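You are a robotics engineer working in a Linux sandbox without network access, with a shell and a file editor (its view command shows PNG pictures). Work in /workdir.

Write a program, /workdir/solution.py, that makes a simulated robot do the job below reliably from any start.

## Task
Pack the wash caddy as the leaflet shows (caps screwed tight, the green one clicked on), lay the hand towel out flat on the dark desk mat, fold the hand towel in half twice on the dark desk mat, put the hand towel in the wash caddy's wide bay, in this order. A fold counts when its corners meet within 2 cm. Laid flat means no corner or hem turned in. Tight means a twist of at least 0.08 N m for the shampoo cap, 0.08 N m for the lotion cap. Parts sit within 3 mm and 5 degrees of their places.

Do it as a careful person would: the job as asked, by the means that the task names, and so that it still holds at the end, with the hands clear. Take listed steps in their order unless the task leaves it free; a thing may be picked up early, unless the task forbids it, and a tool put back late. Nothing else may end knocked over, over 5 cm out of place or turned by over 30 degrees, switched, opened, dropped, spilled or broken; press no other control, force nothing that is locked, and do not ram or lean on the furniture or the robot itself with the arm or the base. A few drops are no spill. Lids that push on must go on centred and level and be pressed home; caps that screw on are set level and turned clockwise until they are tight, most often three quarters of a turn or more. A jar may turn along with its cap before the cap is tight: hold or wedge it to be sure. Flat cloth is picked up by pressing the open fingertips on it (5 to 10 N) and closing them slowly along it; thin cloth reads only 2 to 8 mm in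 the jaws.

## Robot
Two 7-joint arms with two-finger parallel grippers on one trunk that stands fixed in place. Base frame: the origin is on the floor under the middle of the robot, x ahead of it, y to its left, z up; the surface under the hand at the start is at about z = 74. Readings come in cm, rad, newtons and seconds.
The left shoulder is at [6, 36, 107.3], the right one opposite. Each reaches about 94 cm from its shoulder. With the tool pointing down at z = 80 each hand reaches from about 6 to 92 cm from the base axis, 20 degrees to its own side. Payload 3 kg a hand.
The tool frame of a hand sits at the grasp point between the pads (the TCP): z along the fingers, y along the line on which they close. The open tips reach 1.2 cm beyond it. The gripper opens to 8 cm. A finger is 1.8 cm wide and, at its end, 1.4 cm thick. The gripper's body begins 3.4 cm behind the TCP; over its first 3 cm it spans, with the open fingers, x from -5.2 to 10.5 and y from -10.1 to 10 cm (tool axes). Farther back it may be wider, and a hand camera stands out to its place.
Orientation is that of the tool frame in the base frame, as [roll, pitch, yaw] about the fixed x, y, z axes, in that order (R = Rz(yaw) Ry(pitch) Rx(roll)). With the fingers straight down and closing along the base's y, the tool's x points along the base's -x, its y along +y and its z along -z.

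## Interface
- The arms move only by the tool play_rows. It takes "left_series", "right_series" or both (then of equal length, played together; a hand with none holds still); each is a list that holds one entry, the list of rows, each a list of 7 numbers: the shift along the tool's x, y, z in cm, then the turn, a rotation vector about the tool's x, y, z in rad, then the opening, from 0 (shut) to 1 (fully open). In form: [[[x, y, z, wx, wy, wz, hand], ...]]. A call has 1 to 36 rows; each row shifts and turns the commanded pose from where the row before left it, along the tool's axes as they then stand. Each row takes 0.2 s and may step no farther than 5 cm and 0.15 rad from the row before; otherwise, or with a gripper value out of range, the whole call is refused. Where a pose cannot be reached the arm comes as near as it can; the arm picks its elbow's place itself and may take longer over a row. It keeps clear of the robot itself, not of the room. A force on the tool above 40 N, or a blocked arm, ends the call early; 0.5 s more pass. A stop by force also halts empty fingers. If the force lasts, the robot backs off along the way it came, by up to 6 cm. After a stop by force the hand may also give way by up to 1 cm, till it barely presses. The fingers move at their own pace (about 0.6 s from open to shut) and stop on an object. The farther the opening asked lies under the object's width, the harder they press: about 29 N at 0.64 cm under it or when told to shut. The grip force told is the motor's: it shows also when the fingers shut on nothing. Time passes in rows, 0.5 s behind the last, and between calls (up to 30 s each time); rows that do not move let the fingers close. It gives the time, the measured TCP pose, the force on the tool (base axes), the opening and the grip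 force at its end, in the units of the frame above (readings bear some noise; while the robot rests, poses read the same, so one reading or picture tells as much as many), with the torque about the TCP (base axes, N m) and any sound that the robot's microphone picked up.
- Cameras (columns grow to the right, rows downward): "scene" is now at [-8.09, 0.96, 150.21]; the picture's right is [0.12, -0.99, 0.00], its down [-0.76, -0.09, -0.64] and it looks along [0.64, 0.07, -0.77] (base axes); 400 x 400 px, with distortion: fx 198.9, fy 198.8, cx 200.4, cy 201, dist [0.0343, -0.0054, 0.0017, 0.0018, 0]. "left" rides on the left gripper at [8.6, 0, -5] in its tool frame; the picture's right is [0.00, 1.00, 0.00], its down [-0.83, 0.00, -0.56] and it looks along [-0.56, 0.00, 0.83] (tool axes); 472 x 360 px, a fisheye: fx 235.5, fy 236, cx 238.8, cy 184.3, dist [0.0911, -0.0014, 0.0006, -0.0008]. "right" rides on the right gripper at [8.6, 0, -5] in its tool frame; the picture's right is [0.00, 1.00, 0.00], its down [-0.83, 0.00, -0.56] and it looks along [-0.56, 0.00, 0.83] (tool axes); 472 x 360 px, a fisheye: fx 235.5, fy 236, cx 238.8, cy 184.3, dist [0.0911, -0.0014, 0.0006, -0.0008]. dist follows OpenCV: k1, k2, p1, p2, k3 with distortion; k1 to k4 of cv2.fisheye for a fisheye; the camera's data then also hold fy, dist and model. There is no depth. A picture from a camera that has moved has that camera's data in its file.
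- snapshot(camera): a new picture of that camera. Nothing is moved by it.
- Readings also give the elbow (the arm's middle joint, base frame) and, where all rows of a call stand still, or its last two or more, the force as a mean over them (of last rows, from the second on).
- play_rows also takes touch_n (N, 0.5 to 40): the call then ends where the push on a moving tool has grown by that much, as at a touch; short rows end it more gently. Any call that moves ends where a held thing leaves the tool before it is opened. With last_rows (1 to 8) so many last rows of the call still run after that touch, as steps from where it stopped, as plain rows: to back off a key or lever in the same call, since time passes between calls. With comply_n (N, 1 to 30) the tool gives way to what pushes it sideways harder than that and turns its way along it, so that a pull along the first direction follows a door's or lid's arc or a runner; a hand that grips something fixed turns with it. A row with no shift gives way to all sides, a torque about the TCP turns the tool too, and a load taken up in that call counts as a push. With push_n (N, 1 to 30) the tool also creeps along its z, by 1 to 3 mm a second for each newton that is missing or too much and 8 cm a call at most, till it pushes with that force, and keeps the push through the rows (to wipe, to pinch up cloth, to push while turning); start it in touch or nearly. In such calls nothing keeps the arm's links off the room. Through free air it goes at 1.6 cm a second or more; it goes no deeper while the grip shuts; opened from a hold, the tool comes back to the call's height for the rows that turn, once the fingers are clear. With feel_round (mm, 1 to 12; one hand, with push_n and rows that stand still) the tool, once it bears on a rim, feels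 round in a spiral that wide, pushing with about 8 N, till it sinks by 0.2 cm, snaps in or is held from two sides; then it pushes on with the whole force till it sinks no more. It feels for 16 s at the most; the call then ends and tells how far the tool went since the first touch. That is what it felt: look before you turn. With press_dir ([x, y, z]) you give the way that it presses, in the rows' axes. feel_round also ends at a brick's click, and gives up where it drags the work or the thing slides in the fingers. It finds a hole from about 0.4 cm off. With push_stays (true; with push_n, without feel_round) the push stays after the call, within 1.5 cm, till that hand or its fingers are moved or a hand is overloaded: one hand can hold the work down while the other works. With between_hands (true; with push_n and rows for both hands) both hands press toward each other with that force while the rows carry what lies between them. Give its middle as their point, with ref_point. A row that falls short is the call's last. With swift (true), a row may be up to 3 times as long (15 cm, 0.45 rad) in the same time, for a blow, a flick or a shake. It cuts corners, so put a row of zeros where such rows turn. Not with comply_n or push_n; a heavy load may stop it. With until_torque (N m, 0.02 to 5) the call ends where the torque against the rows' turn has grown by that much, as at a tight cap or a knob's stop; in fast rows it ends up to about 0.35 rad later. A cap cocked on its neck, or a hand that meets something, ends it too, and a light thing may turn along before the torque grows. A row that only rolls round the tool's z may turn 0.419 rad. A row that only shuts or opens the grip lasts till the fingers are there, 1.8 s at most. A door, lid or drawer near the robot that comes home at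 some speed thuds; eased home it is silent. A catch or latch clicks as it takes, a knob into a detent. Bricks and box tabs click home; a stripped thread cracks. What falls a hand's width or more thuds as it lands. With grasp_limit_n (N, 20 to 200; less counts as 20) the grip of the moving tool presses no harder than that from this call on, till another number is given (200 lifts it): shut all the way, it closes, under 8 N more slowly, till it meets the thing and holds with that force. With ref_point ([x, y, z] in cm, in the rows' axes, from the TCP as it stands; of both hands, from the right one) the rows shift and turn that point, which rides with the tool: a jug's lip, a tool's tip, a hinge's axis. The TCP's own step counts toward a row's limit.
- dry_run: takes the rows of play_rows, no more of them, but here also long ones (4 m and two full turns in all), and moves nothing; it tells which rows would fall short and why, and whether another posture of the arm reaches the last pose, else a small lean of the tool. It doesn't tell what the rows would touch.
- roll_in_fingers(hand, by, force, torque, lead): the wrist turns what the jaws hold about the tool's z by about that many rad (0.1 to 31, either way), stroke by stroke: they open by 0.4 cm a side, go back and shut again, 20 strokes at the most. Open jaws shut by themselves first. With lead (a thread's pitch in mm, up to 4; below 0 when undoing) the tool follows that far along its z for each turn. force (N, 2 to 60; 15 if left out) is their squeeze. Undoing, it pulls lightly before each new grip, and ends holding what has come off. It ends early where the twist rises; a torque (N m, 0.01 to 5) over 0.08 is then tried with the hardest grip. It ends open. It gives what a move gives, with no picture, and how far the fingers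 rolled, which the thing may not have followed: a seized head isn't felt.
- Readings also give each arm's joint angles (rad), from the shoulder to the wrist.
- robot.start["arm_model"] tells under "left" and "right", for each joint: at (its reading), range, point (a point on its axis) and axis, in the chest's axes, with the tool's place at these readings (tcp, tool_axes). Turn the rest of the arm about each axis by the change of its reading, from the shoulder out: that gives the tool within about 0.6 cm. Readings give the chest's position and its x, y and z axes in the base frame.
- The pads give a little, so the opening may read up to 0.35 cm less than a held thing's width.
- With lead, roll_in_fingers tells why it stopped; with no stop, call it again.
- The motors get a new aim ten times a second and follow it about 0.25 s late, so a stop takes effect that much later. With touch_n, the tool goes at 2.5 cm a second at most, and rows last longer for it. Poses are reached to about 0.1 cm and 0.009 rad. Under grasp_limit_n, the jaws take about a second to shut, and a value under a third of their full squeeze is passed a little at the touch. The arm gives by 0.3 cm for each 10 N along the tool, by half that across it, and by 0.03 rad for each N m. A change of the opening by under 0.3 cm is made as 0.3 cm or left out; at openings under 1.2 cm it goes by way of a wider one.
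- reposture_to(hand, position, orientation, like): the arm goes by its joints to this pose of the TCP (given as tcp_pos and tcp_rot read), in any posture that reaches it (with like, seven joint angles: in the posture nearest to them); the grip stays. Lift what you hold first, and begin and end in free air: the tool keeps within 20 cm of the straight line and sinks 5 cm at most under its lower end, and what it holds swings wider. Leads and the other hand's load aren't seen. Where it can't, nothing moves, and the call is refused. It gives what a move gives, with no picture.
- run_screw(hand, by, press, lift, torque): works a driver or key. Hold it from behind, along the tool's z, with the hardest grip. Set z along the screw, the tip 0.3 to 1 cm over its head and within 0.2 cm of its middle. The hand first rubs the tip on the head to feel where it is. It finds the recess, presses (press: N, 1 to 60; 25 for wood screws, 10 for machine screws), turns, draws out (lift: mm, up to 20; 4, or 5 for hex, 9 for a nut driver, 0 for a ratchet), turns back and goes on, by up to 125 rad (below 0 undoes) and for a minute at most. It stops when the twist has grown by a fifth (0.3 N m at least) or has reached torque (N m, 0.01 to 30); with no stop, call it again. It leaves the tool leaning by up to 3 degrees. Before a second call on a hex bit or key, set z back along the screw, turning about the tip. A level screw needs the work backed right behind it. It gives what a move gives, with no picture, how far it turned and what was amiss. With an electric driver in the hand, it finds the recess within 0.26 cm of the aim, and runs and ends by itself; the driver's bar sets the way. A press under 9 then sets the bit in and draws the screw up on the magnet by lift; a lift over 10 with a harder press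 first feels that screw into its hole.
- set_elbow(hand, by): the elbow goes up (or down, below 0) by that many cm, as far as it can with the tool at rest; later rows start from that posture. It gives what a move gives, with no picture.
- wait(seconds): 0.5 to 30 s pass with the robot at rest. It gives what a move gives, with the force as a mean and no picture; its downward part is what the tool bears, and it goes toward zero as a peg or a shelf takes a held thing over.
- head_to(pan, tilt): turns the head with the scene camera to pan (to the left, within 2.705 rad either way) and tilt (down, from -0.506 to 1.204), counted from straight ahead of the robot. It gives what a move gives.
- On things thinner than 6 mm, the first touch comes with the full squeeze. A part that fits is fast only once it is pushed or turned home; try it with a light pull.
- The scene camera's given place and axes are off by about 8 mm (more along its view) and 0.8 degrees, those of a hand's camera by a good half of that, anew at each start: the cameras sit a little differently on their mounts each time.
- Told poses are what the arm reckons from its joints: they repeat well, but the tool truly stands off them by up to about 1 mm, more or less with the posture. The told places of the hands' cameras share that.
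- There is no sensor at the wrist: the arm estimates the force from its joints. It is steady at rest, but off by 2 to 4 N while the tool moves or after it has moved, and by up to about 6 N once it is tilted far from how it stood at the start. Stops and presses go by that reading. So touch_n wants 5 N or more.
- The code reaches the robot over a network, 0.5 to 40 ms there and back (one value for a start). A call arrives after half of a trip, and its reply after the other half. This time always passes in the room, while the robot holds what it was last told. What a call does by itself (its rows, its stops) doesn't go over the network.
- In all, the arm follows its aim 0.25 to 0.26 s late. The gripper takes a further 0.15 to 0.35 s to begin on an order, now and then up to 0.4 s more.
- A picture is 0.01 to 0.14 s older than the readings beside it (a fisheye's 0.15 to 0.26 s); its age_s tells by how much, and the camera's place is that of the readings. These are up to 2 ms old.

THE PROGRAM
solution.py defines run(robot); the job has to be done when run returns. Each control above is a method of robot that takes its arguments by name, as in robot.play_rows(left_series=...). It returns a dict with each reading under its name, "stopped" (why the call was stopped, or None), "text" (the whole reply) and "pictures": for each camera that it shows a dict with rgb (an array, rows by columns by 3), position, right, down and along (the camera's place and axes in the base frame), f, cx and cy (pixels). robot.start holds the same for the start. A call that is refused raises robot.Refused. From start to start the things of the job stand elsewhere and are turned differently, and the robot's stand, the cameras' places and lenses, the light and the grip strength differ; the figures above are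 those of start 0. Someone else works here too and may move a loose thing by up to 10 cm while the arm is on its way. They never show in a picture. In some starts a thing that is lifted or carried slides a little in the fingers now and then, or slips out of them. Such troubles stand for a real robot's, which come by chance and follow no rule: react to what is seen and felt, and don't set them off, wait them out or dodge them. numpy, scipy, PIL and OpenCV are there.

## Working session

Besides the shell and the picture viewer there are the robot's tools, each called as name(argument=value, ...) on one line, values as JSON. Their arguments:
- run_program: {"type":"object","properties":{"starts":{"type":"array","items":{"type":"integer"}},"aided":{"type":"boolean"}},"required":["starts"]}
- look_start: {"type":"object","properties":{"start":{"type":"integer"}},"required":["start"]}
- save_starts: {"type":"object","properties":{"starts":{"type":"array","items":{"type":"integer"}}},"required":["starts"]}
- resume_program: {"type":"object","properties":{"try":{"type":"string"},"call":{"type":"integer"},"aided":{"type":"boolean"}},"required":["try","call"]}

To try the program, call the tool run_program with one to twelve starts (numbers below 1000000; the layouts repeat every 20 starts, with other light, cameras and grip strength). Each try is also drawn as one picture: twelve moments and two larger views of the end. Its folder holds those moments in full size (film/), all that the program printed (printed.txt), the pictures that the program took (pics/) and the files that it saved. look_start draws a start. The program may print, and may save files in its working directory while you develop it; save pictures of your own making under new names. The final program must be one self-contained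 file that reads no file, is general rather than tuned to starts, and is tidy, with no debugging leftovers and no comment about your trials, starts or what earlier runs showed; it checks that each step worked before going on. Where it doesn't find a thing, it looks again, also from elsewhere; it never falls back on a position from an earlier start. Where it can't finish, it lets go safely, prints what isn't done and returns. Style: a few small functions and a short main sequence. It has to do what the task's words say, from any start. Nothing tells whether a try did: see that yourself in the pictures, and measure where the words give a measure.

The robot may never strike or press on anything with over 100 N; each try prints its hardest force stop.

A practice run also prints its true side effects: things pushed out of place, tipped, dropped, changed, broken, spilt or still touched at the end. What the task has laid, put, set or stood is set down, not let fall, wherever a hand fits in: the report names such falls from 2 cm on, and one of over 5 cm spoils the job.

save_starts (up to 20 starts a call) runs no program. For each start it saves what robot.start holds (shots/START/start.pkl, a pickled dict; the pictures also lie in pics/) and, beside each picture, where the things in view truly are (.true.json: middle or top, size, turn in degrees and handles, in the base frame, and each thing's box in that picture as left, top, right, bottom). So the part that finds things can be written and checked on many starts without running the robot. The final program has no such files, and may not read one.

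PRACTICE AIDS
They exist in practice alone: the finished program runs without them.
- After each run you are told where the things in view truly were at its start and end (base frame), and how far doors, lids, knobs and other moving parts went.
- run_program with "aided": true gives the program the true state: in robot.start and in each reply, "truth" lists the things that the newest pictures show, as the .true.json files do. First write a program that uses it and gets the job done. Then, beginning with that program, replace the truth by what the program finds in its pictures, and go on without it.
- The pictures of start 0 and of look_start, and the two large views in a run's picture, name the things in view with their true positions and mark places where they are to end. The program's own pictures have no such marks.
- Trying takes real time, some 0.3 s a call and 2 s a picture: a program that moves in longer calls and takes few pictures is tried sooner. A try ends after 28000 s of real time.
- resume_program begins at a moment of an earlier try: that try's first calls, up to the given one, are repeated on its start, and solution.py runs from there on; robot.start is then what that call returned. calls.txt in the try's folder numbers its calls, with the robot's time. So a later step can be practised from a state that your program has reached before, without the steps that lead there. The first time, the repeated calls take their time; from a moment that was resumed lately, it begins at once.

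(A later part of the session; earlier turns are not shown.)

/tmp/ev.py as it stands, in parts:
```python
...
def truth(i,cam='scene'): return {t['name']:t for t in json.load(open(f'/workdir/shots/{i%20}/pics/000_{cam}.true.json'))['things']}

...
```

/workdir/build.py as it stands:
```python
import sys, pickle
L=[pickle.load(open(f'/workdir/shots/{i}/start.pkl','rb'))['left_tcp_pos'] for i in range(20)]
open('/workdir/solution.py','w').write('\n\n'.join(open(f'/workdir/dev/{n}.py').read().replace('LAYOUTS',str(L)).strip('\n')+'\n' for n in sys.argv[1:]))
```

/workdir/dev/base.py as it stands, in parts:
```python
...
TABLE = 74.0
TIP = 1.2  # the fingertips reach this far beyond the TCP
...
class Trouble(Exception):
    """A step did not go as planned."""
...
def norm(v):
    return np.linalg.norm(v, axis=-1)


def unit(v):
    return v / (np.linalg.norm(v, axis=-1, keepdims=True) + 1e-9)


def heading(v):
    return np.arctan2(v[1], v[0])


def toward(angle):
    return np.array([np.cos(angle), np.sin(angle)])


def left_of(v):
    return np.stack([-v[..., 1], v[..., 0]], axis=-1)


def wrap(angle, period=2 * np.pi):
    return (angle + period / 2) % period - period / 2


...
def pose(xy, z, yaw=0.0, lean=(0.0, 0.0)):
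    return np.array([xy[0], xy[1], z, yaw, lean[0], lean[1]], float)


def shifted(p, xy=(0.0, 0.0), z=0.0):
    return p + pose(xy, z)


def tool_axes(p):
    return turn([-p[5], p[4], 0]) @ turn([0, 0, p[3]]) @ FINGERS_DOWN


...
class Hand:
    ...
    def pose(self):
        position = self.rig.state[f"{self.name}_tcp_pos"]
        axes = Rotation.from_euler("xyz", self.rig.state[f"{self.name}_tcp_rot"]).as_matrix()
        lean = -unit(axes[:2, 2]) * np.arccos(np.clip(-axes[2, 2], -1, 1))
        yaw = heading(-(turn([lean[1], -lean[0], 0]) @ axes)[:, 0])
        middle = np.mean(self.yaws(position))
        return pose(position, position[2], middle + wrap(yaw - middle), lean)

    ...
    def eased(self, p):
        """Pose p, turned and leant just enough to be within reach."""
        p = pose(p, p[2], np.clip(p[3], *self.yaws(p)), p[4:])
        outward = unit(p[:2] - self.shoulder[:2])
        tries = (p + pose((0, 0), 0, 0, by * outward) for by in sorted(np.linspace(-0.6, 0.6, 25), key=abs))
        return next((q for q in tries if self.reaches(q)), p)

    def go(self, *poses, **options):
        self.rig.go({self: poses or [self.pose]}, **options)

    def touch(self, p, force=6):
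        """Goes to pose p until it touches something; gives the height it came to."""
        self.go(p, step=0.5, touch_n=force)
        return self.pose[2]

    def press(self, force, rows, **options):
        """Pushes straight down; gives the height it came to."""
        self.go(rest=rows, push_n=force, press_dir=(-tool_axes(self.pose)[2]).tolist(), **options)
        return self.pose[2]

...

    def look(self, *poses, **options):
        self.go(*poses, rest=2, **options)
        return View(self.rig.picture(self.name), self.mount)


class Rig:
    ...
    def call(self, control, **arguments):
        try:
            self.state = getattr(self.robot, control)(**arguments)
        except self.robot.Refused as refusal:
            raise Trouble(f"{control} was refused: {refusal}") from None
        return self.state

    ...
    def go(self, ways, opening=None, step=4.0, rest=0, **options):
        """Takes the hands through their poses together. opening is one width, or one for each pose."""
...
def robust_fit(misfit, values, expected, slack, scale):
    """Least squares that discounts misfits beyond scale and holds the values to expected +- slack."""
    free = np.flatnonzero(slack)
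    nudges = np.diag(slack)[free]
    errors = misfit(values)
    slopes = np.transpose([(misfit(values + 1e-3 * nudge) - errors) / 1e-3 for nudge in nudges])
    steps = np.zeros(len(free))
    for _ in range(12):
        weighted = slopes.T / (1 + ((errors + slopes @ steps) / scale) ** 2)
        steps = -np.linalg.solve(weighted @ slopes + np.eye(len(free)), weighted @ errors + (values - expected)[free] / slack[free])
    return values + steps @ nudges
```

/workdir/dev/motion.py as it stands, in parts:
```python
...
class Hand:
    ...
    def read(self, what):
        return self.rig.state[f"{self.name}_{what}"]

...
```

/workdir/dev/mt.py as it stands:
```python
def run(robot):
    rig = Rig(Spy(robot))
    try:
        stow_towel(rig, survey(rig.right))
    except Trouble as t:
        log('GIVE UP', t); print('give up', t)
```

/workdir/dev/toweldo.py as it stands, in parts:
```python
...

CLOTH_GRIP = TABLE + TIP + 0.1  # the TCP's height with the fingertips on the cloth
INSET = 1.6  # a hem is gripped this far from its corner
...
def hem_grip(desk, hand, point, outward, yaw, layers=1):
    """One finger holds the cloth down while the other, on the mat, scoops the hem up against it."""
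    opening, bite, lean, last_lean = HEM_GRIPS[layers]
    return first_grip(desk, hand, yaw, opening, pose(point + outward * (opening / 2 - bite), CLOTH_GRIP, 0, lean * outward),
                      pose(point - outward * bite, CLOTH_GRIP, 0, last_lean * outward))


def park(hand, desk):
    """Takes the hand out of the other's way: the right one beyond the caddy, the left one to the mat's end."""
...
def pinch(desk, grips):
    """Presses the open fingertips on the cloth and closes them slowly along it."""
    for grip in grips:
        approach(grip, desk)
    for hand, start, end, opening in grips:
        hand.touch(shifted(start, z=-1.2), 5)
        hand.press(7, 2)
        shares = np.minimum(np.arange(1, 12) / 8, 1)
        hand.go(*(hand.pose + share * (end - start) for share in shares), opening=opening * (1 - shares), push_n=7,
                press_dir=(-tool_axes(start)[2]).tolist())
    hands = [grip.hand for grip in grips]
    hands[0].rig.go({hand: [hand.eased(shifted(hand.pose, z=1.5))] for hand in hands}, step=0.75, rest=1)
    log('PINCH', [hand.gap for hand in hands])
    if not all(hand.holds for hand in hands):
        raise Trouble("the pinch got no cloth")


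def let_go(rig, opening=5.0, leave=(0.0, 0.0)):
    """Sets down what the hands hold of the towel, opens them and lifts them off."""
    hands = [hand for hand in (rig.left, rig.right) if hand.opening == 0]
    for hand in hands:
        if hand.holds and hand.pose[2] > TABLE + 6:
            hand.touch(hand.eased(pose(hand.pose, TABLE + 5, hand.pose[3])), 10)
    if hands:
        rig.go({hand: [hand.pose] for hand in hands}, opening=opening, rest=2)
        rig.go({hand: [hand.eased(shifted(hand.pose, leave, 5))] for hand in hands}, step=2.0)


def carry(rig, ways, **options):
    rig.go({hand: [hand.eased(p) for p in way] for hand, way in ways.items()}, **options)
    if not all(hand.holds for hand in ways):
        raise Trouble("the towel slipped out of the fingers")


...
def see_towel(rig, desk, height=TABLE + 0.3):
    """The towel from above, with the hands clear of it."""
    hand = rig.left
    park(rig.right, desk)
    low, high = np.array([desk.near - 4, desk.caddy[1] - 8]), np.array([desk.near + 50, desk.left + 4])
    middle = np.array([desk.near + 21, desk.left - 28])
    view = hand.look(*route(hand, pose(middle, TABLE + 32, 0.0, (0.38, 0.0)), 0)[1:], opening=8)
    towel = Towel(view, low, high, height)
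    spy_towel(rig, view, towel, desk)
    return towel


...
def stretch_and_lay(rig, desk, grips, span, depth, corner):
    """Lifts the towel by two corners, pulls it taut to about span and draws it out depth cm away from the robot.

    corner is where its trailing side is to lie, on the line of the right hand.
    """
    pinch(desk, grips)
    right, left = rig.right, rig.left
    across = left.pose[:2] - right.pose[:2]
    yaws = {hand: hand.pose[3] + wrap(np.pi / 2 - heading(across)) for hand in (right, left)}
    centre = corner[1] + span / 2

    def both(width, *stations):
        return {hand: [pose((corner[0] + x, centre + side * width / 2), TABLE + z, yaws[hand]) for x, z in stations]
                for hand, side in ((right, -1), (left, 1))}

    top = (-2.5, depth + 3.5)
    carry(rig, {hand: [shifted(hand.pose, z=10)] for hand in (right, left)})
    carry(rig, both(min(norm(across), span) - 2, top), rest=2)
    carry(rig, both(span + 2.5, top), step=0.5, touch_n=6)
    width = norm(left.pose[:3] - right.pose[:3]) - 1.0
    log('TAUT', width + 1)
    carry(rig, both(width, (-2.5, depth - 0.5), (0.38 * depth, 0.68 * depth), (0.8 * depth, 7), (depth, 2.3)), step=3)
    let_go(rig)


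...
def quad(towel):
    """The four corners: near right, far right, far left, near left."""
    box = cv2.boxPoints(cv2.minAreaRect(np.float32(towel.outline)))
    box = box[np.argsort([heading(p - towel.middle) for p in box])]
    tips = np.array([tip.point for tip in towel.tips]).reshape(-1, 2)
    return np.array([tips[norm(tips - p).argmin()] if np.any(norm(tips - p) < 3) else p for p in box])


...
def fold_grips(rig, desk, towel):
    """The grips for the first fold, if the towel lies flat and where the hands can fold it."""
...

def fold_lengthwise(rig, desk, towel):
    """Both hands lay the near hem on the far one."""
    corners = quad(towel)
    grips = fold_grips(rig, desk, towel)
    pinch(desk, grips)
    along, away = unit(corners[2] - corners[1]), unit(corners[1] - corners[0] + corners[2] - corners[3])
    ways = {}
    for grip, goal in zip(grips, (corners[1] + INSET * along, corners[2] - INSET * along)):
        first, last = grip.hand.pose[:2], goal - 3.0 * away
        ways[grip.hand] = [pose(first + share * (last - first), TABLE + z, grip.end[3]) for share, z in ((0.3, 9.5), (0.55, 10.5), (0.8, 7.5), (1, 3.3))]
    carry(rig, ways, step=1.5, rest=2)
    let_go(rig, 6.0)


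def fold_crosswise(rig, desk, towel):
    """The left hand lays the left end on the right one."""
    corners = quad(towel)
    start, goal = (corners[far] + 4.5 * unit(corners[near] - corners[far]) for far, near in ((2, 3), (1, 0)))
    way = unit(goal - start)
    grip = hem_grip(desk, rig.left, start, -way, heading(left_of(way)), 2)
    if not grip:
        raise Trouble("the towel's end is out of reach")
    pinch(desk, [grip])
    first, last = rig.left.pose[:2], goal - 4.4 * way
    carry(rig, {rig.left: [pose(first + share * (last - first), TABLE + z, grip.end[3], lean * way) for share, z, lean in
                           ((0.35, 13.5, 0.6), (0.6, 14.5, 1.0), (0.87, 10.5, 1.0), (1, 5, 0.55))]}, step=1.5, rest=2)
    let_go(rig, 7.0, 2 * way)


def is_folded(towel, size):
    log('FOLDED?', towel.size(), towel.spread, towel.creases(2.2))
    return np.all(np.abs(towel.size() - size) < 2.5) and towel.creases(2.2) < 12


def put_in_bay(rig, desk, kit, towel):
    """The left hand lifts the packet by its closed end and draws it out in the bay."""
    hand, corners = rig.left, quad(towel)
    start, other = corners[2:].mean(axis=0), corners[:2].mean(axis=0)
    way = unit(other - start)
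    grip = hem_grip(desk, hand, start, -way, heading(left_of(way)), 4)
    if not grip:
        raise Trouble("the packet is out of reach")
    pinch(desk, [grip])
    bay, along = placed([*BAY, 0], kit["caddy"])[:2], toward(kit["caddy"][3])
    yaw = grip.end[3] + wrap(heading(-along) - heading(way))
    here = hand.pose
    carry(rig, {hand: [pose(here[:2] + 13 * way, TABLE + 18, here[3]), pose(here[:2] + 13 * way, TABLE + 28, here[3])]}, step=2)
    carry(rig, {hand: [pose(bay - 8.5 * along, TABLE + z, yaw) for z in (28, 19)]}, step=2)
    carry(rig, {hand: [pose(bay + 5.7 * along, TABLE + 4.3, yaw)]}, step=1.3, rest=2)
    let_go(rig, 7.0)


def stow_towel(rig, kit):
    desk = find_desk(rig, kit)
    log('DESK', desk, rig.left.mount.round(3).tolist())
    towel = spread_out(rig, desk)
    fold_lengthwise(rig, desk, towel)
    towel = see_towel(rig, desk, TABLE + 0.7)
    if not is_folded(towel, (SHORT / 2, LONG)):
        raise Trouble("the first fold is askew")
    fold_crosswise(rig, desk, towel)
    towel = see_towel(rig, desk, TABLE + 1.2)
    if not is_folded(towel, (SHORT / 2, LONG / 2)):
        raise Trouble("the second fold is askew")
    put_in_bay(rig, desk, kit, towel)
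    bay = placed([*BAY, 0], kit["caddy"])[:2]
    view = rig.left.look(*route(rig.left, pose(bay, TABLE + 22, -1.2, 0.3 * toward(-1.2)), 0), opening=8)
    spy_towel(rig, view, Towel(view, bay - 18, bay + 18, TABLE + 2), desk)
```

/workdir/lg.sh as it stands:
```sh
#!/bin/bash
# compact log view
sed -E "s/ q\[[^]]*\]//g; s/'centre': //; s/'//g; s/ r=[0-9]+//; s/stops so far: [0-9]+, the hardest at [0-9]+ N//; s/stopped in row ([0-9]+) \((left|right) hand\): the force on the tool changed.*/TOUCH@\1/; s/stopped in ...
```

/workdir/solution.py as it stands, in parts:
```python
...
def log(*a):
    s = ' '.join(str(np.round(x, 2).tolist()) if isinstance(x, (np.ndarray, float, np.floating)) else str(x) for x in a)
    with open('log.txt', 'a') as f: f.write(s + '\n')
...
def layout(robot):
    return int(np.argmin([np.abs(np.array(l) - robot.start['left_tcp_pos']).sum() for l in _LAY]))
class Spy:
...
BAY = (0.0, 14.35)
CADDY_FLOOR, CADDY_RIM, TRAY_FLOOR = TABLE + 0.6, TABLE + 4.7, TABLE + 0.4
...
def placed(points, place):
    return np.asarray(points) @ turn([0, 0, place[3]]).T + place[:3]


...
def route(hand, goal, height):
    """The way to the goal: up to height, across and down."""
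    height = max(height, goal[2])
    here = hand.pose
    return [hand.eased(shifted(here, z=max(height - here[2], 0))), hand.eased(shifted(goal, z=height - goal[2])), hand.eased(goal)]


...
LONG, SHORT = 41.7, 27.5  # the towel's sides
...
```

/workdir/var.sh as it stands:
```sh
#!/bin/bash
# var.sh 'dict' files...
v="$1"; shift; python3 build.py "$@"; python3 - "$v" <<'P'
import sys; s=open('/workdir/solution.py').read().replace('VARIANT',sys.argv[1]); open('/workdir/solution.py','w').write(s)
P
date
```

```bash
cd /workdir
ls runs/016_start19/pics/*.png | tail -6; ls runs/016_start19/film | head -20; ./lg.sh runs/016_start19/log.txt | sed -n '/^TOP 3/,$p' | cut -c1-170; python3 - <<'E'
import cv2,glob,numpy as np
fs=sorted(glob.glob('/workdir/runs/016_start19/pics/*left.png'))[-4:]
ims=[cv2.resize(cv2.rotate(cv2.imread(f),cv2.ROTATE_180),None,fx=1.6,fy=1.6,interpolation=cv2.INTER_CUBIC) for f in fs]
cv2.imwrite('/workdir/v/a.png',np.vstack([np.hstack(ims[:2]),np.hstack(ims[2:])]))
E
```

```text
runs/016_start19/pics/048_left.png
runs/016_start19/pics/072_left.png
runs/016_start19/pics/095_left.png
runs/016_start19/pics/114_left.png
runs/016_start19/pics/125_left.png
runs/016_start19/pics/139_left.png
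00_0s.png
01_15s.png
02_32s.png
03_48s.png
04_71s.png
05_91s.png
06_118s.png
07_144s.png
08_170s.png
09_194s.png
10_237s.png
11_271s.png
TOP 3 0.6 [([68.0,-2.8],0),([68.0,48.0],0),([46.6,32.7],1),([45.8,13.0],1)] [[67.9,47.9,75.5],[46.9,32.7,74.9],[68.1,-2.6,75.0],[46.2,13.3,75.0]] 0.59
FLAT? [21.88,50.81,21.71,50.88] 0.6 [np.False_,np.False_,np.True_,np.True_] 27.64
MOVE hem [hem,diagonal,tip,tip,tip,tip,middle]
 #57 t=136.7 r:p[47.63,13.75,80.06] F[-0.1,-0.7,0.5] g4.99
 #58 t=141.6 l:p[67.35,45.95,80.35] F[0.3,1.0,-0.8] g3.96
 #59 t=144.3 {touch_n: 5} r:p[47.46,13.88,75.56] F[1.5,-0.8,-0.3] g4.99 TOUCH@11
 #60 t=145.4 {push_n: 7,press_dir: [-0.0,0.09,1.0]} r:p[47.47,13.87,75.52] F[-2.6,-4.6,8.0] g4.99
 #61 t=148.1 {push_n: 7,press_dir: [0.0,0.08,1.0]} r:p[49.61,12.62,75.49] F[-1.5,-0.2,7.2] g0.4
 #62 t=151.2 {touch_n: 5} l:p[67.32,45.94,75.19] F[0.1,0.2,0.4] g3.96 TOUCH@13
 #63 t=152.3 {push_n: 7,press_dir: [-0.0,-0.0,1.0]} l:p[67.31,45.94,75.18] F[-0.6,-0.2,7.6] g3.96
 #64 t=156.0 {push_n: 7,press_dir: [0.0,-0.0,1.0]} l:p[67.31,45.96,75.18] F[-1.0,0.5,6.0] g0.31
 #65 t=157.1 l:p[67.3,45.93,76.41] F[-0.1,0.0,-0.5] g0.31 r:p[49.61,12.62,76.99] F[0.5,0.1,-1.0] g0.4
PINCH [0.4,0.31]
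 #66 t=158.2 l:p[67.26,45.99,86.36] F[-0.2,1.3,-0.5] g0.31 r:p[49.67,12.57,86.87] F[-0.4,0.2,-1.7] g0.4
 #67 t=160.8 l:p[41.44,38.92,103.0] F[-0.8,0.3,0.3] g0.29 r:p[41.36,3.39,103.03] F[0.3,-0.8,-1.1] g0.4
 #68 t=162.7 {touch_n: 6} l:p[41.46,41.18,103.01] F[-0.2,-5.1,-1.0] g0.29 r:p[41.35,1.43,103.08] F[0.3,3.1,-0.8] g0.4 TOUCH@6
TAUT 39.75
 #69 t=166.3 l:p[69.45,40.53,76.34] F[-0.2,0.0,-1.0] g0.29 r:p[69.36,1.74,76.11] F[0.9,0.5,0.3] g0.4
 #70 t=168.3 l:p[69.37,40.58,76.37] F[-0.7,1.1,-0.9] g5.02 r:p[69.36,1.73,76.14] F[1.0,-0.8,-0.1] g5.04
 #71 t=169.5 l:p[69.39,40.55,81.39] F[-0.4,1.4,0.8] g5.02 r:p[69.32,1.79,81.17] F[0.7,-0.9,0.3] g5.04
 #72 t=174.9 r:p[55.65,-46.66,99.93] F[-0.8,0.1,-1.3] g5.04
 #73 t=178.4 l:p[61.54,19.89,106.01] F[1.5,1.8,-0.2] g8.01
 #74 snap left
TOP 4 1.0 [([45.1,0.6],1),([73.0,-0.5],1),([76.0,40.3],1),([48.9,42.6],1)] [[75.9,39.9,74.3],[49.3,42.4,74.9],[45.0,0.9,74.3],[72.6,0.0,74.3]] 0.98
FLAT? [27.93,40.91,27.21,42.21] 1.0 [np.True_,np.True_,np.True_,np.True_] 0.0
FLAT? [27.93,40.91,27.21,42.21] 1.0 [np.True_,np.True_,np.True_,np.True_] 0.0
 #75 t=183.2 r:p[46.16,1.98,80.36] F[-0.4,-1.1,-1.3] g5.04
 #76 t=187.5 l:p[49.86,40.96,80.24] F[-0.8,-0.1,0.5] g4.99
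 #77 t=190.4 {touch_n: 5} r:p[46.17,2.08,75.54] F[0.2,-1.0,0.8] g5.04 TOUCH@12
 #78 t=191.5 {push_n: 7,press_dir: [0.0,0.08,1.0]} r:p[46.17,2.09,75.52] F[-0.6,-2.8,7.5] g5.04
 #79 t=194.2 {push_n: 7,press_dir: [0.0,0.08,1.0]} r:p[48.79,1.92,75.46] F[-0.5,-0.3,5.9] g0.42
 #80 t=197.1 {touch_n: 5} l:p[49.74,40.93,75.53] F[-0.6,0.8,1.0] g4.99 TOUCH@12
 #81 t=198.2 {push_n: 7,press_dir: [-0.0,-0.09,1.0]} l:p[49.76,40.93,75.52] F[-2.1,0.5,8.8] g4.99
 #82 t=200.9 {push_n: 7,press_dir: [0.0,-0.08,1.0]} l:p[52.29,40.74,75.46] F[-3.2,-0.5,7.1] g0.75
 #83 t=202.5 l:p[52.27,40.75,76.75] F[-0.3,0.6,0.2] g0.31 r:p[48.8,1.91,76.91] F[0.8,-0.4,-1.3] g0.42
PINCH [0.42,0.31]
 #84 t=207.4 l:p[72.97,38.84,77.38] F[-0.2,0.7,1.5] g0.29 r:p[70.16,1.19,77.26] F[1.3,0.3,0.4] g0.42
 #85 t=209.4 l:p[72.98,38.83,77.35] F[0.1,0.4,1.4] g5.96 r:p[70.15,1.18,77.28] F[0.9,0.6,0.4] g5.96
 #86 t=210.6 l:p[72.94,38.8,82.34] F[-0.4,0.3,-0.6] g5.96 r:p[70.16,1.16,82.31] F[-0.1,-0.6,-0.6] g5.96
 #87 t=215.6 r:p[55.73,-46.41,100.19] F[0.5,-0.8,0.1] g5.96
 #88 t=219.5 l:p[61.57,20.01,106.17] F[0.7,1.8,-1.2] g7.96
 #89 snap left
TOP 5 0.51 [([59.2,-0.9],1),([73.1,-0.5],1),([76.0,40.2],1),([62.8,42.4],1)] [[76.2,40.1,74.3],[75.4,39.1,74.9],[71.9,0.7,76.7],[72.3,-0.4,74.3]] 0.51
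FOLDED? [15.02,43.12] 0.51 0.0
 #90 t=222.7 l:p[71.57,39.61,80.32] F[0.2,0.4,0.6] g5.96
 #91 t=225.5 {touch_n: 5} l:p[71.44,39.6,75.74] F[-0.3,1.7,0.7] g5.96 TOUCH@12
 #92 t=226.6 {push_n: 7,press_dir: [-0.0,0.13,0.99]} l:p[71.45,39.6,75.72] F[-2.8,1.0,6.3] g5.94
 #93 t=229.3 {push_n: 7,press_dir: [0.0,0.13,0.99]} l:p[71.36,36.6,75.64] F[0.0,3.3,6.9] g0.77
 #94 t=230.4 l:p[71.23,36.57,76.66] F[-0.8,0.8,-0.2] g0.68
PINCH [0.68]
 #95 t=237.1 l:p[68.93,3.71,79.14] F[-1.2,0.8,1.7] g0.66
 #96 t=238.8 l:p[68.93,3.72,79.13] F[-1.1,0.5,1.8] g7.04
 #97 t=239.9 l:p[68.72,1.78,84.1] F[0.2,1.4,1.4] g7.04
 #98 t=242.6 l:p[61.44,19.96,105.95] F[0.7,1.2,-0.2] g8.01
 #99 snap left
TOP 6 0.28 [([58.9,0.2],1),([74.5,1.1],1),([75.1,20.6],1),([59.5,21.1],1)] [[73.8,1.6,76.1],[73.0,1.2,75.6],[72.9,0.8,75.0],[72.2,-0.3,74.3]] 0.28
FOLDED? [15.91,20.91] 0.28 0.0
 #100 t=245.3 l:p[67.29,18.98,80.31] F[0.4,1.2,0.1] g7.0
 #101 t=247.9 {touch_n: 5} l:p[67.33,19.01,76.13] F[-0.6,0.6,0.8] g7.0 TOUCH@11
 #102 t=249.1 {push_n: 7,press_dir: [-0.0,0.2,0.98]} l:p[67.34,19.0,76.11] F[-2.9,0.3,6.2] g6.97
 #103 t=251.8 {push_n: 7,press_dir: [0.0,0.2,0.98]} l:p[67.32,15.61,76.2] F[-1.1,1.6,6.5] g1.32
 #104 t=252.9 l:p[67.18,15.49,77.34] F[-0.4,-0.7,-1.5] g1.23
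PINCH [1.23]
 #105 t=256.4 l:p[66.82,2.53,102.0] F[-0.6,1.4,-0.4] g1.21
 #106 t=261.1 l:p[50.11,-22.55,92.95] F[-0.7,0.8,0.4] g1.21
 #107 t=265.2 l:p[64.25,-22.56,78.32] F[-1.5,0.4,2.5] g1.21
 #108 t=267.1 l:p[64.22,-22.6,78.34] F[0.4,-0.3,3.8] g6.95
 #109 t=268.2 l:p[64.17,-22.61,83.27] F[-0.9,1.1,0.1] g6.97
 #110 t=270.9 l:p[58.47,-22.49,95.97] F[-1.0,0.8,1.7] g7.96
 #111 snap left
TOP 7 0.27 [([48.8,-31.3],1),([68.9,-30.2],1),([66.6,-14.4],1),([46.7,-17.2],0)] [[49.2,-30.8,76.0],[48.4,-29.0,76.0],[48.7,-28.6,75.3],[50.1,-29.6,74.9]] 0.26
```

View /workdir/v/a.png

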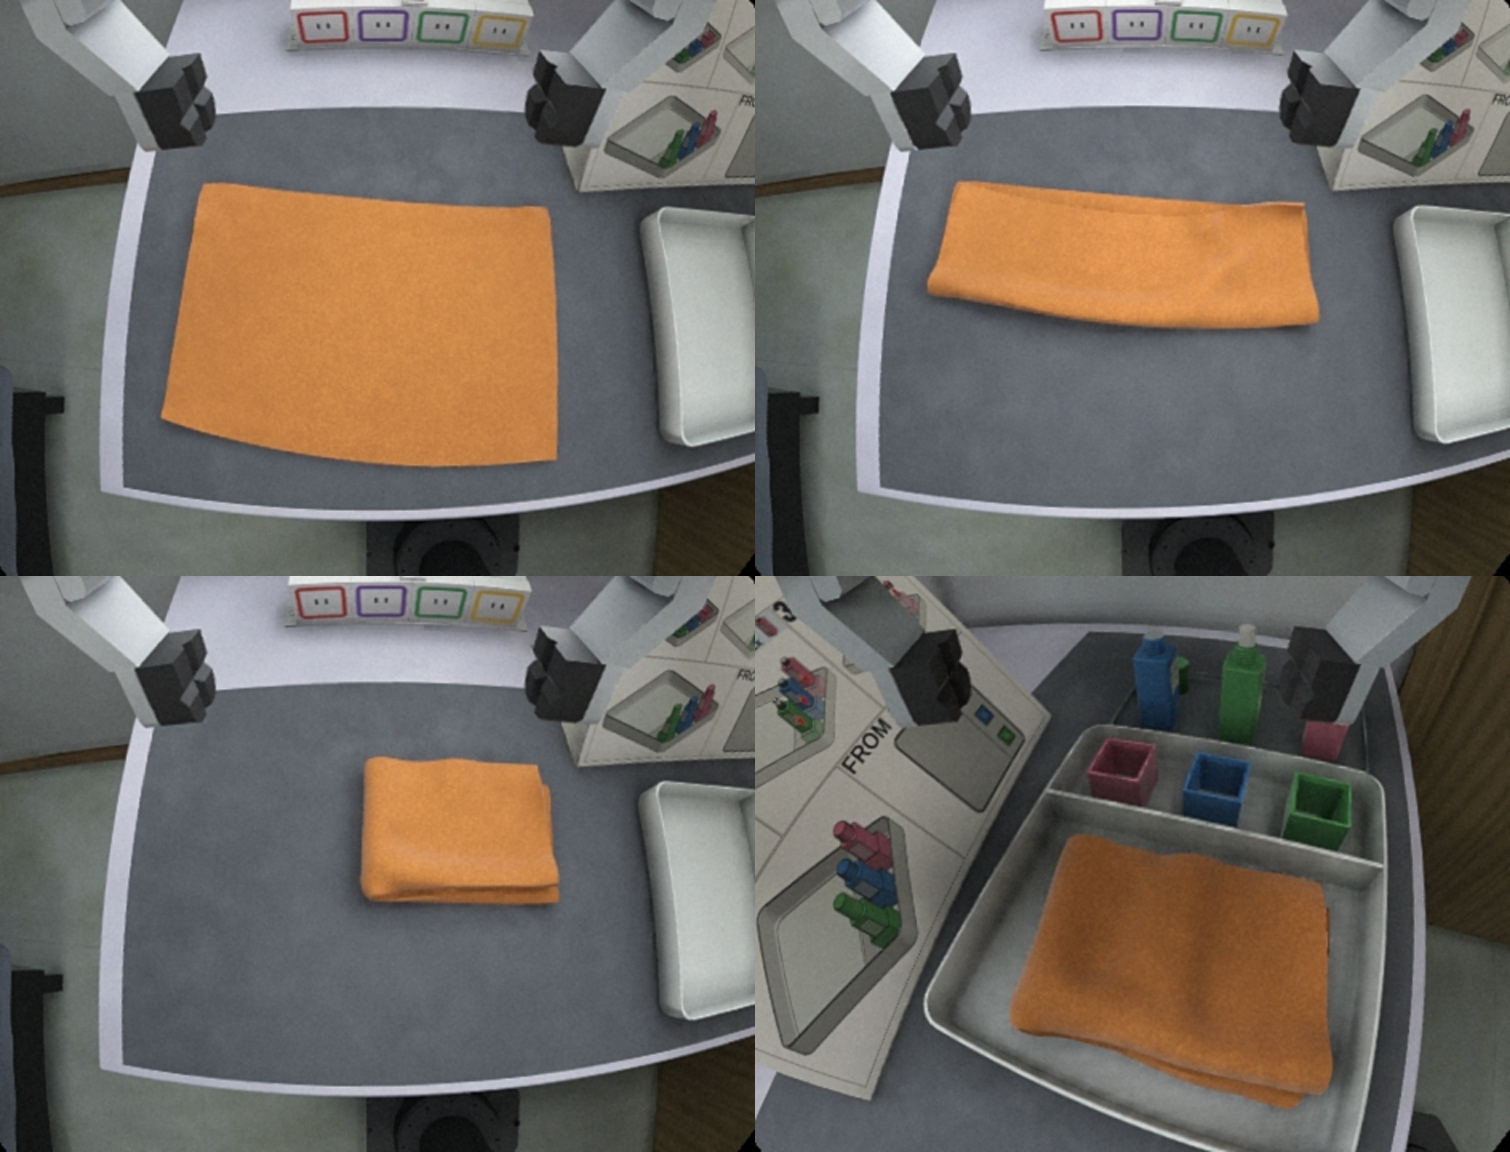

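```bash
cd /workdir && python3 - <<'E'
import re
p='dev/base.py'; s=open(p).read()
s=s.replace('''    def look(self, *poses, **options):''','''    def unwind(self):
        """Brings the elbow back over the shoulder if the upper arm has twisted; for use in free air."""
        state = self.rig.state
        joints = np.array(state[f"{self.name}_joint angles"])
        if abs(joints[2]) > 0.9:
            joints[:5] = joints[0] + joints[2], joints[1] * np.cos(joints[2]), 0, joints[3], 0
            self.rig.call("reposture_to", hand=self.name, position=state[f"{self.name}_tcp_pos"],
                          orientation=state[f"{self.name}_tcp_rot"], like=joints.tolist())

    def look(self, *poses, **options):''')
open(p,'w').write(s)
p='dev/toweldo.py'; s=open(p).read()
s=s.replace('''        hand.touch(shifted(start, z=-1.2), 5)
        hand.press(7, 2)
        shares = np.minimum(np.arange(1, 12) / 8, 1)
        hand.go(*(hand.pose + share * (end - start) for share in shares), opening=opening * (1 - shares), push_n=7,
                press_dir=(-tool_axes(start)[2]).tolist())
''','''        lowest = shifted(start, z=0.9 * norm(start[4:]))
        astride = hand.touch(lowest, 5) < lowest[2] + 0.12 and np.all(start == end)  # both fingers are beside a narrow tip
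        push = {} if astride else {"push_n": 7, "press_dir": (-tool_axes(start)[2]).tolist()}
        hand.go(rest=2, **push)
        shares = np.minimum(np.arange(1, 12) / 8, 1)
        hand.go(*(hand.pose + share * (end - start) for share in shares), opening=opening * (1 - shares), **push)
''')
s=s.replace("CLOTH_GRIP = TABLE + TIP + 0.1  # the TCP's height with the fingertips on the cloth","CLOTH_GRIP = TABLE + TIP + 0.13  # the TCP's height with the fingertips just off the mat")
s=s.replace('''        if hand.holds and hand.pose[2] > TABLE + 6:
            hand.touch(hand.eased(pose(hand.pose, TABLE + 5, hand.pose[3])), 10)
''','''        if hand.holds and hand.pose[2] > TABLE + 6:
            hand.touch(hand.eased(pose(hand.pose, TABLE + 5, hand.pose[3])), 10)
        elif hand.pose[2] < CLOTH_GRIP + 0.3:
            hand.go(shifted(hand.pose, z=1))
''')
s=s.replace('''    middle = np.array([desk.near + 21, desk.left - 28])
    view = hand.look(*route(hand, pose(middle, TABLE + 32, 0.0, (0.38, 0.0)), 0)[1:], opening=8)
''','''    middle = np.array([desk.near + 25, desk.left - 28])
    view = hand.look(*route(hand, pose(middle, TABLE + 32, 0.0, (0.38, 0.0)), 0)[1:], opening=8)
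    hand.unwind()
    rig.right.unwind()
''')
s=s.replace("width = norm(left.pose[:3] - right.pose[:3]) - 1.0","width = norm(left.pose[:3] - right.pose[:3]) - P['slack']")
a=s.index('def fold_lengthwise'); b=s.index('def is_folded')
s=s[:a]+'''def fold_lengthwise(rig, desk, towel):
    """Both hands lay the near hem on the far one."""
    corners = quad(towel)
    grips = fold_grips(rig, desk, towel)
    pinch(desk, grips)
    along = unit(corners[2] - corners[1])
    away, span = -left_of(along), norm(rig.left.pose[:2] - rig.right.pose[:2]) + P['spread']
    ways = {}
    for grip, side in zip(grips, (-1, 1)):
        first, last = grip.hand.pose[:2], corners[1:3].mean(axis=0) + side * span / 2 * along - P['short1'] * away
        ways[grip.hand] = [pose(first + share * (last - first), TABLE + z, grip.end[3], lean * P['lean1'] * away)
                           for share, z, lean in ((0.3, 9.5, 0.3), (0.55, 10.5, 0.7), (0.8, 7.5, 1), (1, P['z1'], 1))]
    carry(rig, ways, step=1.5, rest=2)
    log('REL1', rig.right.pose, rig.left.pose)
    rig.go({hand: [hand.pose] for hand in ways}, opening=6.0, rest=2)
    rig.go({hand: [hand.eased(shifted(hand.pose, P['sweep1'] * away, 0.2)), hand.eased(shifted(hand.pose, P['sweep1'] * away, 5))] for hand in ways}, step=1.5)


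def fold_crosswise(rig, desk, towel):
    """The left hand lays the left end on the right one."""
    corners = quad(towel)
    start, goal = (corners[far] + P['in2'] * unit(corners[near] - corners[far]) for far, near in ((2, 3), (1, 0)))
    way = unit(goal - start)
    grip = hem_grip(desk, rig.left, start, -way, heading(left_of(way)), 2)
    if not grip:
        raise Trouble("the towel's end is out of reach")
    pinch(desk, [grip])
    first, last = rig.left.pose[:2], goal - P['short2'] * way - P['lat2'] * left_of(way)
    carry(rig, {rig.left: [pose(first + share * (last - first), TABLE + z, grip.end[3], lean * way) for share, z, lean in
                           ((0.35, 13.5, 0.6), (0.6, 14.5, 1.0), (0.87, 10.5, 1.0), (1, P['z2'], P['lean2']))]}, step=1.5, rest=2)
    log('REL2', rig.left.pose)
    let_go(rig, 7.0, 2 * way)


'''+s[b:]
a=s.index('def put_in_bay'); b=s.index('def stow_towel')
s=s[:a]+'''def put_in_bay(rig, desk, kit, towel):
    """The right hand lifts the packet by its open end and draws it out in the bay."""
    hand, corners = rig.right, quad(towel)
    start, other = (corners[far] + P['in3'] * unit(corners[near] - corners[far]) for far, near in ((1, 0), (2, 3)))
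    way = unit(other - start)
    grip = hem_grip(desk, hand, start, -way, heading(-left_of(way)), 4)
    if not grip:
        raise Trouble("the packet is out of reach")
    park(rig.left, desk)
    pinch(desk, [grip])
    along = P['dir3'] * toward(kit["caddy"][3])  # from the open end to the closed one
    bay = placed([*BAY, 0], kit["caddy"])[:2] - left_of(along) * (7.3 - P['in3'])
    yaw = grip.end[3] + wrap(heading(along) - heading(way))
    here = hand.pose
    carry(rig, {hand: [pose(here[:2] + 13 * way, TABLE + 18, here[3]), pose(here[:2] + 13 * way, TABLE + 28, here[3])]}, step=2)
    carry(rig, {hand: [pose(bay + 8.5 * along, TABLE + z, yaw) for z in (28, 19)]}, step=2)
    carry(rig, {hand: [pose(bay - 5.7 * along, TABLE + P['z3'], yaw)]}, step=1.3, rest=2)
    log('REL3', hand.pose)
    let_go(rig, 7.0)


'''+s[b:]
s=s.replace('''    if not is_folded(towel, (SHORT / 2, LONG)):
        raise Trouble("the first fold is askew")
''','''    is_folded(towel, (SHORT / 2, LONG))
''').replace('''    if not is_folded(towel, (SHORT / 2, LONG / 2)):
        raise Trouble("the second fold is askew")
''','''    is_folded(towel, (SHORT / 2, LONG / 2))
''')
s=s.replace("view = rig.left.look(*route(rig.left, pose(bay, TABLE + 22, -1.2, 0.3 * toward(-1.2)), 0), opening=8)","view = rig.right.look(*route(rig.right, pose(bay, TABLE + 22, 0, 0.3 * toward(0)), 0), opening=8)")
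s=s.replace("for _ in range(12):\n        towel = see_towel","for _ in range(7):\n        towel = see_towel")
open(p,'w').write(s)
open('dev/mt.py','w').write('''P = {}
def run(robot):
    rig = Rig(Spy(robot))
    V = VARIANT
    P.update(V['base']); P.update(V.get(layout(robot), {})); log('P', P)
    c = rig.robot.truth['wash caddy']['centre']
    try:
        stow_towel(rig, {'caddy': np.array([c[0], c[1] - 9.75, CADDY_FLOOR, 0])})
    except Trouble as t:
        log('GIVE UP', t); print('give up', t)
''')
E
cat > st.py <<'E'
# stage errors from the logs of a run: st.py RUN
import sys,glob,re,numpy as np,ast
np.set_printoptions(precision=1,suppress=True,linewidth=200)
def f(v): return '('+','.join(f'{x:.1f}' for x in v)+')'
for d in sorted(glob.glob(f'/workdir/runs/{sys.argv[1]}_start*'),key=lambda d:int(d.split('start')[1])):
    try: L=open(d+'/log.txt').read().split('\n')
    except: continue
    stage=0; out=[]; moves=[]; flat=None; base=None
    for l in L:
        if l.startswith('MOVE'): moves.append(l.split()[1][0]); stage=0
        if l.startswith(('TROUBLE','GIVE')): moves.append('['+l[8:48]+']')
        if l.startswith('REL'): stage=int(l[3])
        if l.startswith('TOP'):
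            m=re.search(r'(\[\[[-\d., \[\]]*\]\]) ([\d.]+)$',l)
            if not m: continue
            C=np.array(ast.literal_eval(m.group(1)))
            if stage==0: flat=C; continue
            c=flat[:,:2]-flat[:,:2].mean(0); o=np.argsort(np.arctan2(c[:,1],c[:,0])) # near right, far right, far left, near left
            F=flat[o][:,:2]; C=C[o]; al=(F[2]-F[1])/np.linalg.norm(F[2]-F[1]); aw=np.array([al[1],-al[0]]); R=np.array([aw,al])
            if stage==1:
                out.append('flat'+f(np.linalg.norm(np.roll(F,-1,0)-F,axis=1))+f' sk{(F[0]+F[3]-F[1]-F[2])@al/2:.1f} F1 R'+f(np.r_[R@(C[0]-C[1])[:2],C[0,2]-74])+' L'+f(np.r_[R@(C[3]-C[2])[:2],C[3,2]-74]))
            else:
                if stage==3:
                    R=np.array([[0,-1],[1,0]])*(1 if C[1,0]<float(re.search(r'caddy=array\(\[ *([\d.]+)',' '.join(L)).group(1)) else -1)
                mx=max(np.linalg.norm(a[:2]-b[:2]) for a in C for b in C); m3=max(np.linalg.norm(a-b) for a in C for b in C)
                out.append(f'F{stage} '+''.join(n+f(R@(C[i]-C[1])[:2]) for n,i in (('C',0),('B',3),('A',2)))+f' z{C[:,2].max()-C[:,2].min():.1f} M{mx:.1f}')
    print(d.split('_')[-1][5:],''.join(moves),' | '.join(out))
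E
python3 st.py 016
./var.sh "{'base':dict(slack=1.0,spread=0.8,short1=3.0,lean1=0,z1=3.3,sweep1=3,in2=4.5,short2=4.4,lat2=0,z2=5,lean2=.55,in3=4.5,dir3=1,z3=3.6),
0:dict(spread=0),6:dict(slack=.4),19:dict(spread=1.6,dir3=-1),9:dict(lean1=.3,z1=3.6,in2=3),
1:dict(slack=.4,spread=1.6,in3=3),2:dict(sweep1=0,in2=3,z3=4.3),3:dict(lean1=.3,z1=3.6,sweep1=0,in3=6.5),4:dict(slack=.4,z1=2.6,dir3=-1),
7:dict(z1=2.6,spread=1.6,z2=4.2,lean2=.4),8:dict(slack=0,spread=0,z2=4.2,lean2=.4,in3=3),13:dict(slack=0,lean1=.3,z1=3.0,in2=6.5,z3=3.0),18:dict(slack=.4,in2=3,in3=6.5,z3=4.3)}" base dbg kitsee kitdo towelsee toweldo mt && python3 -c "import ast;ast.parse(open('solution.py').read())"
```

```text
0 tdh[stopped in row 1 (left hand): the force ]h[stopped in row 1 (left hand): the force ]h[stopped in row 5 (left hand): the force ]td[stopped in row 3 (right hand): the force]d[stopped in row 3 (right hand): the force]d[stopped in row 2 (right hand): the force]tdh[the towel does not come flat] 
6 td[stopped in row 6 (right hand): the force]d[stopped in row 2 (right hand): the force]d[stopped in row 4 (right hand): the force][stopped in row 1 (right hand): the force] 
19 tdh 
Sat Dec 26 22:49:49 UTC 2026
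```

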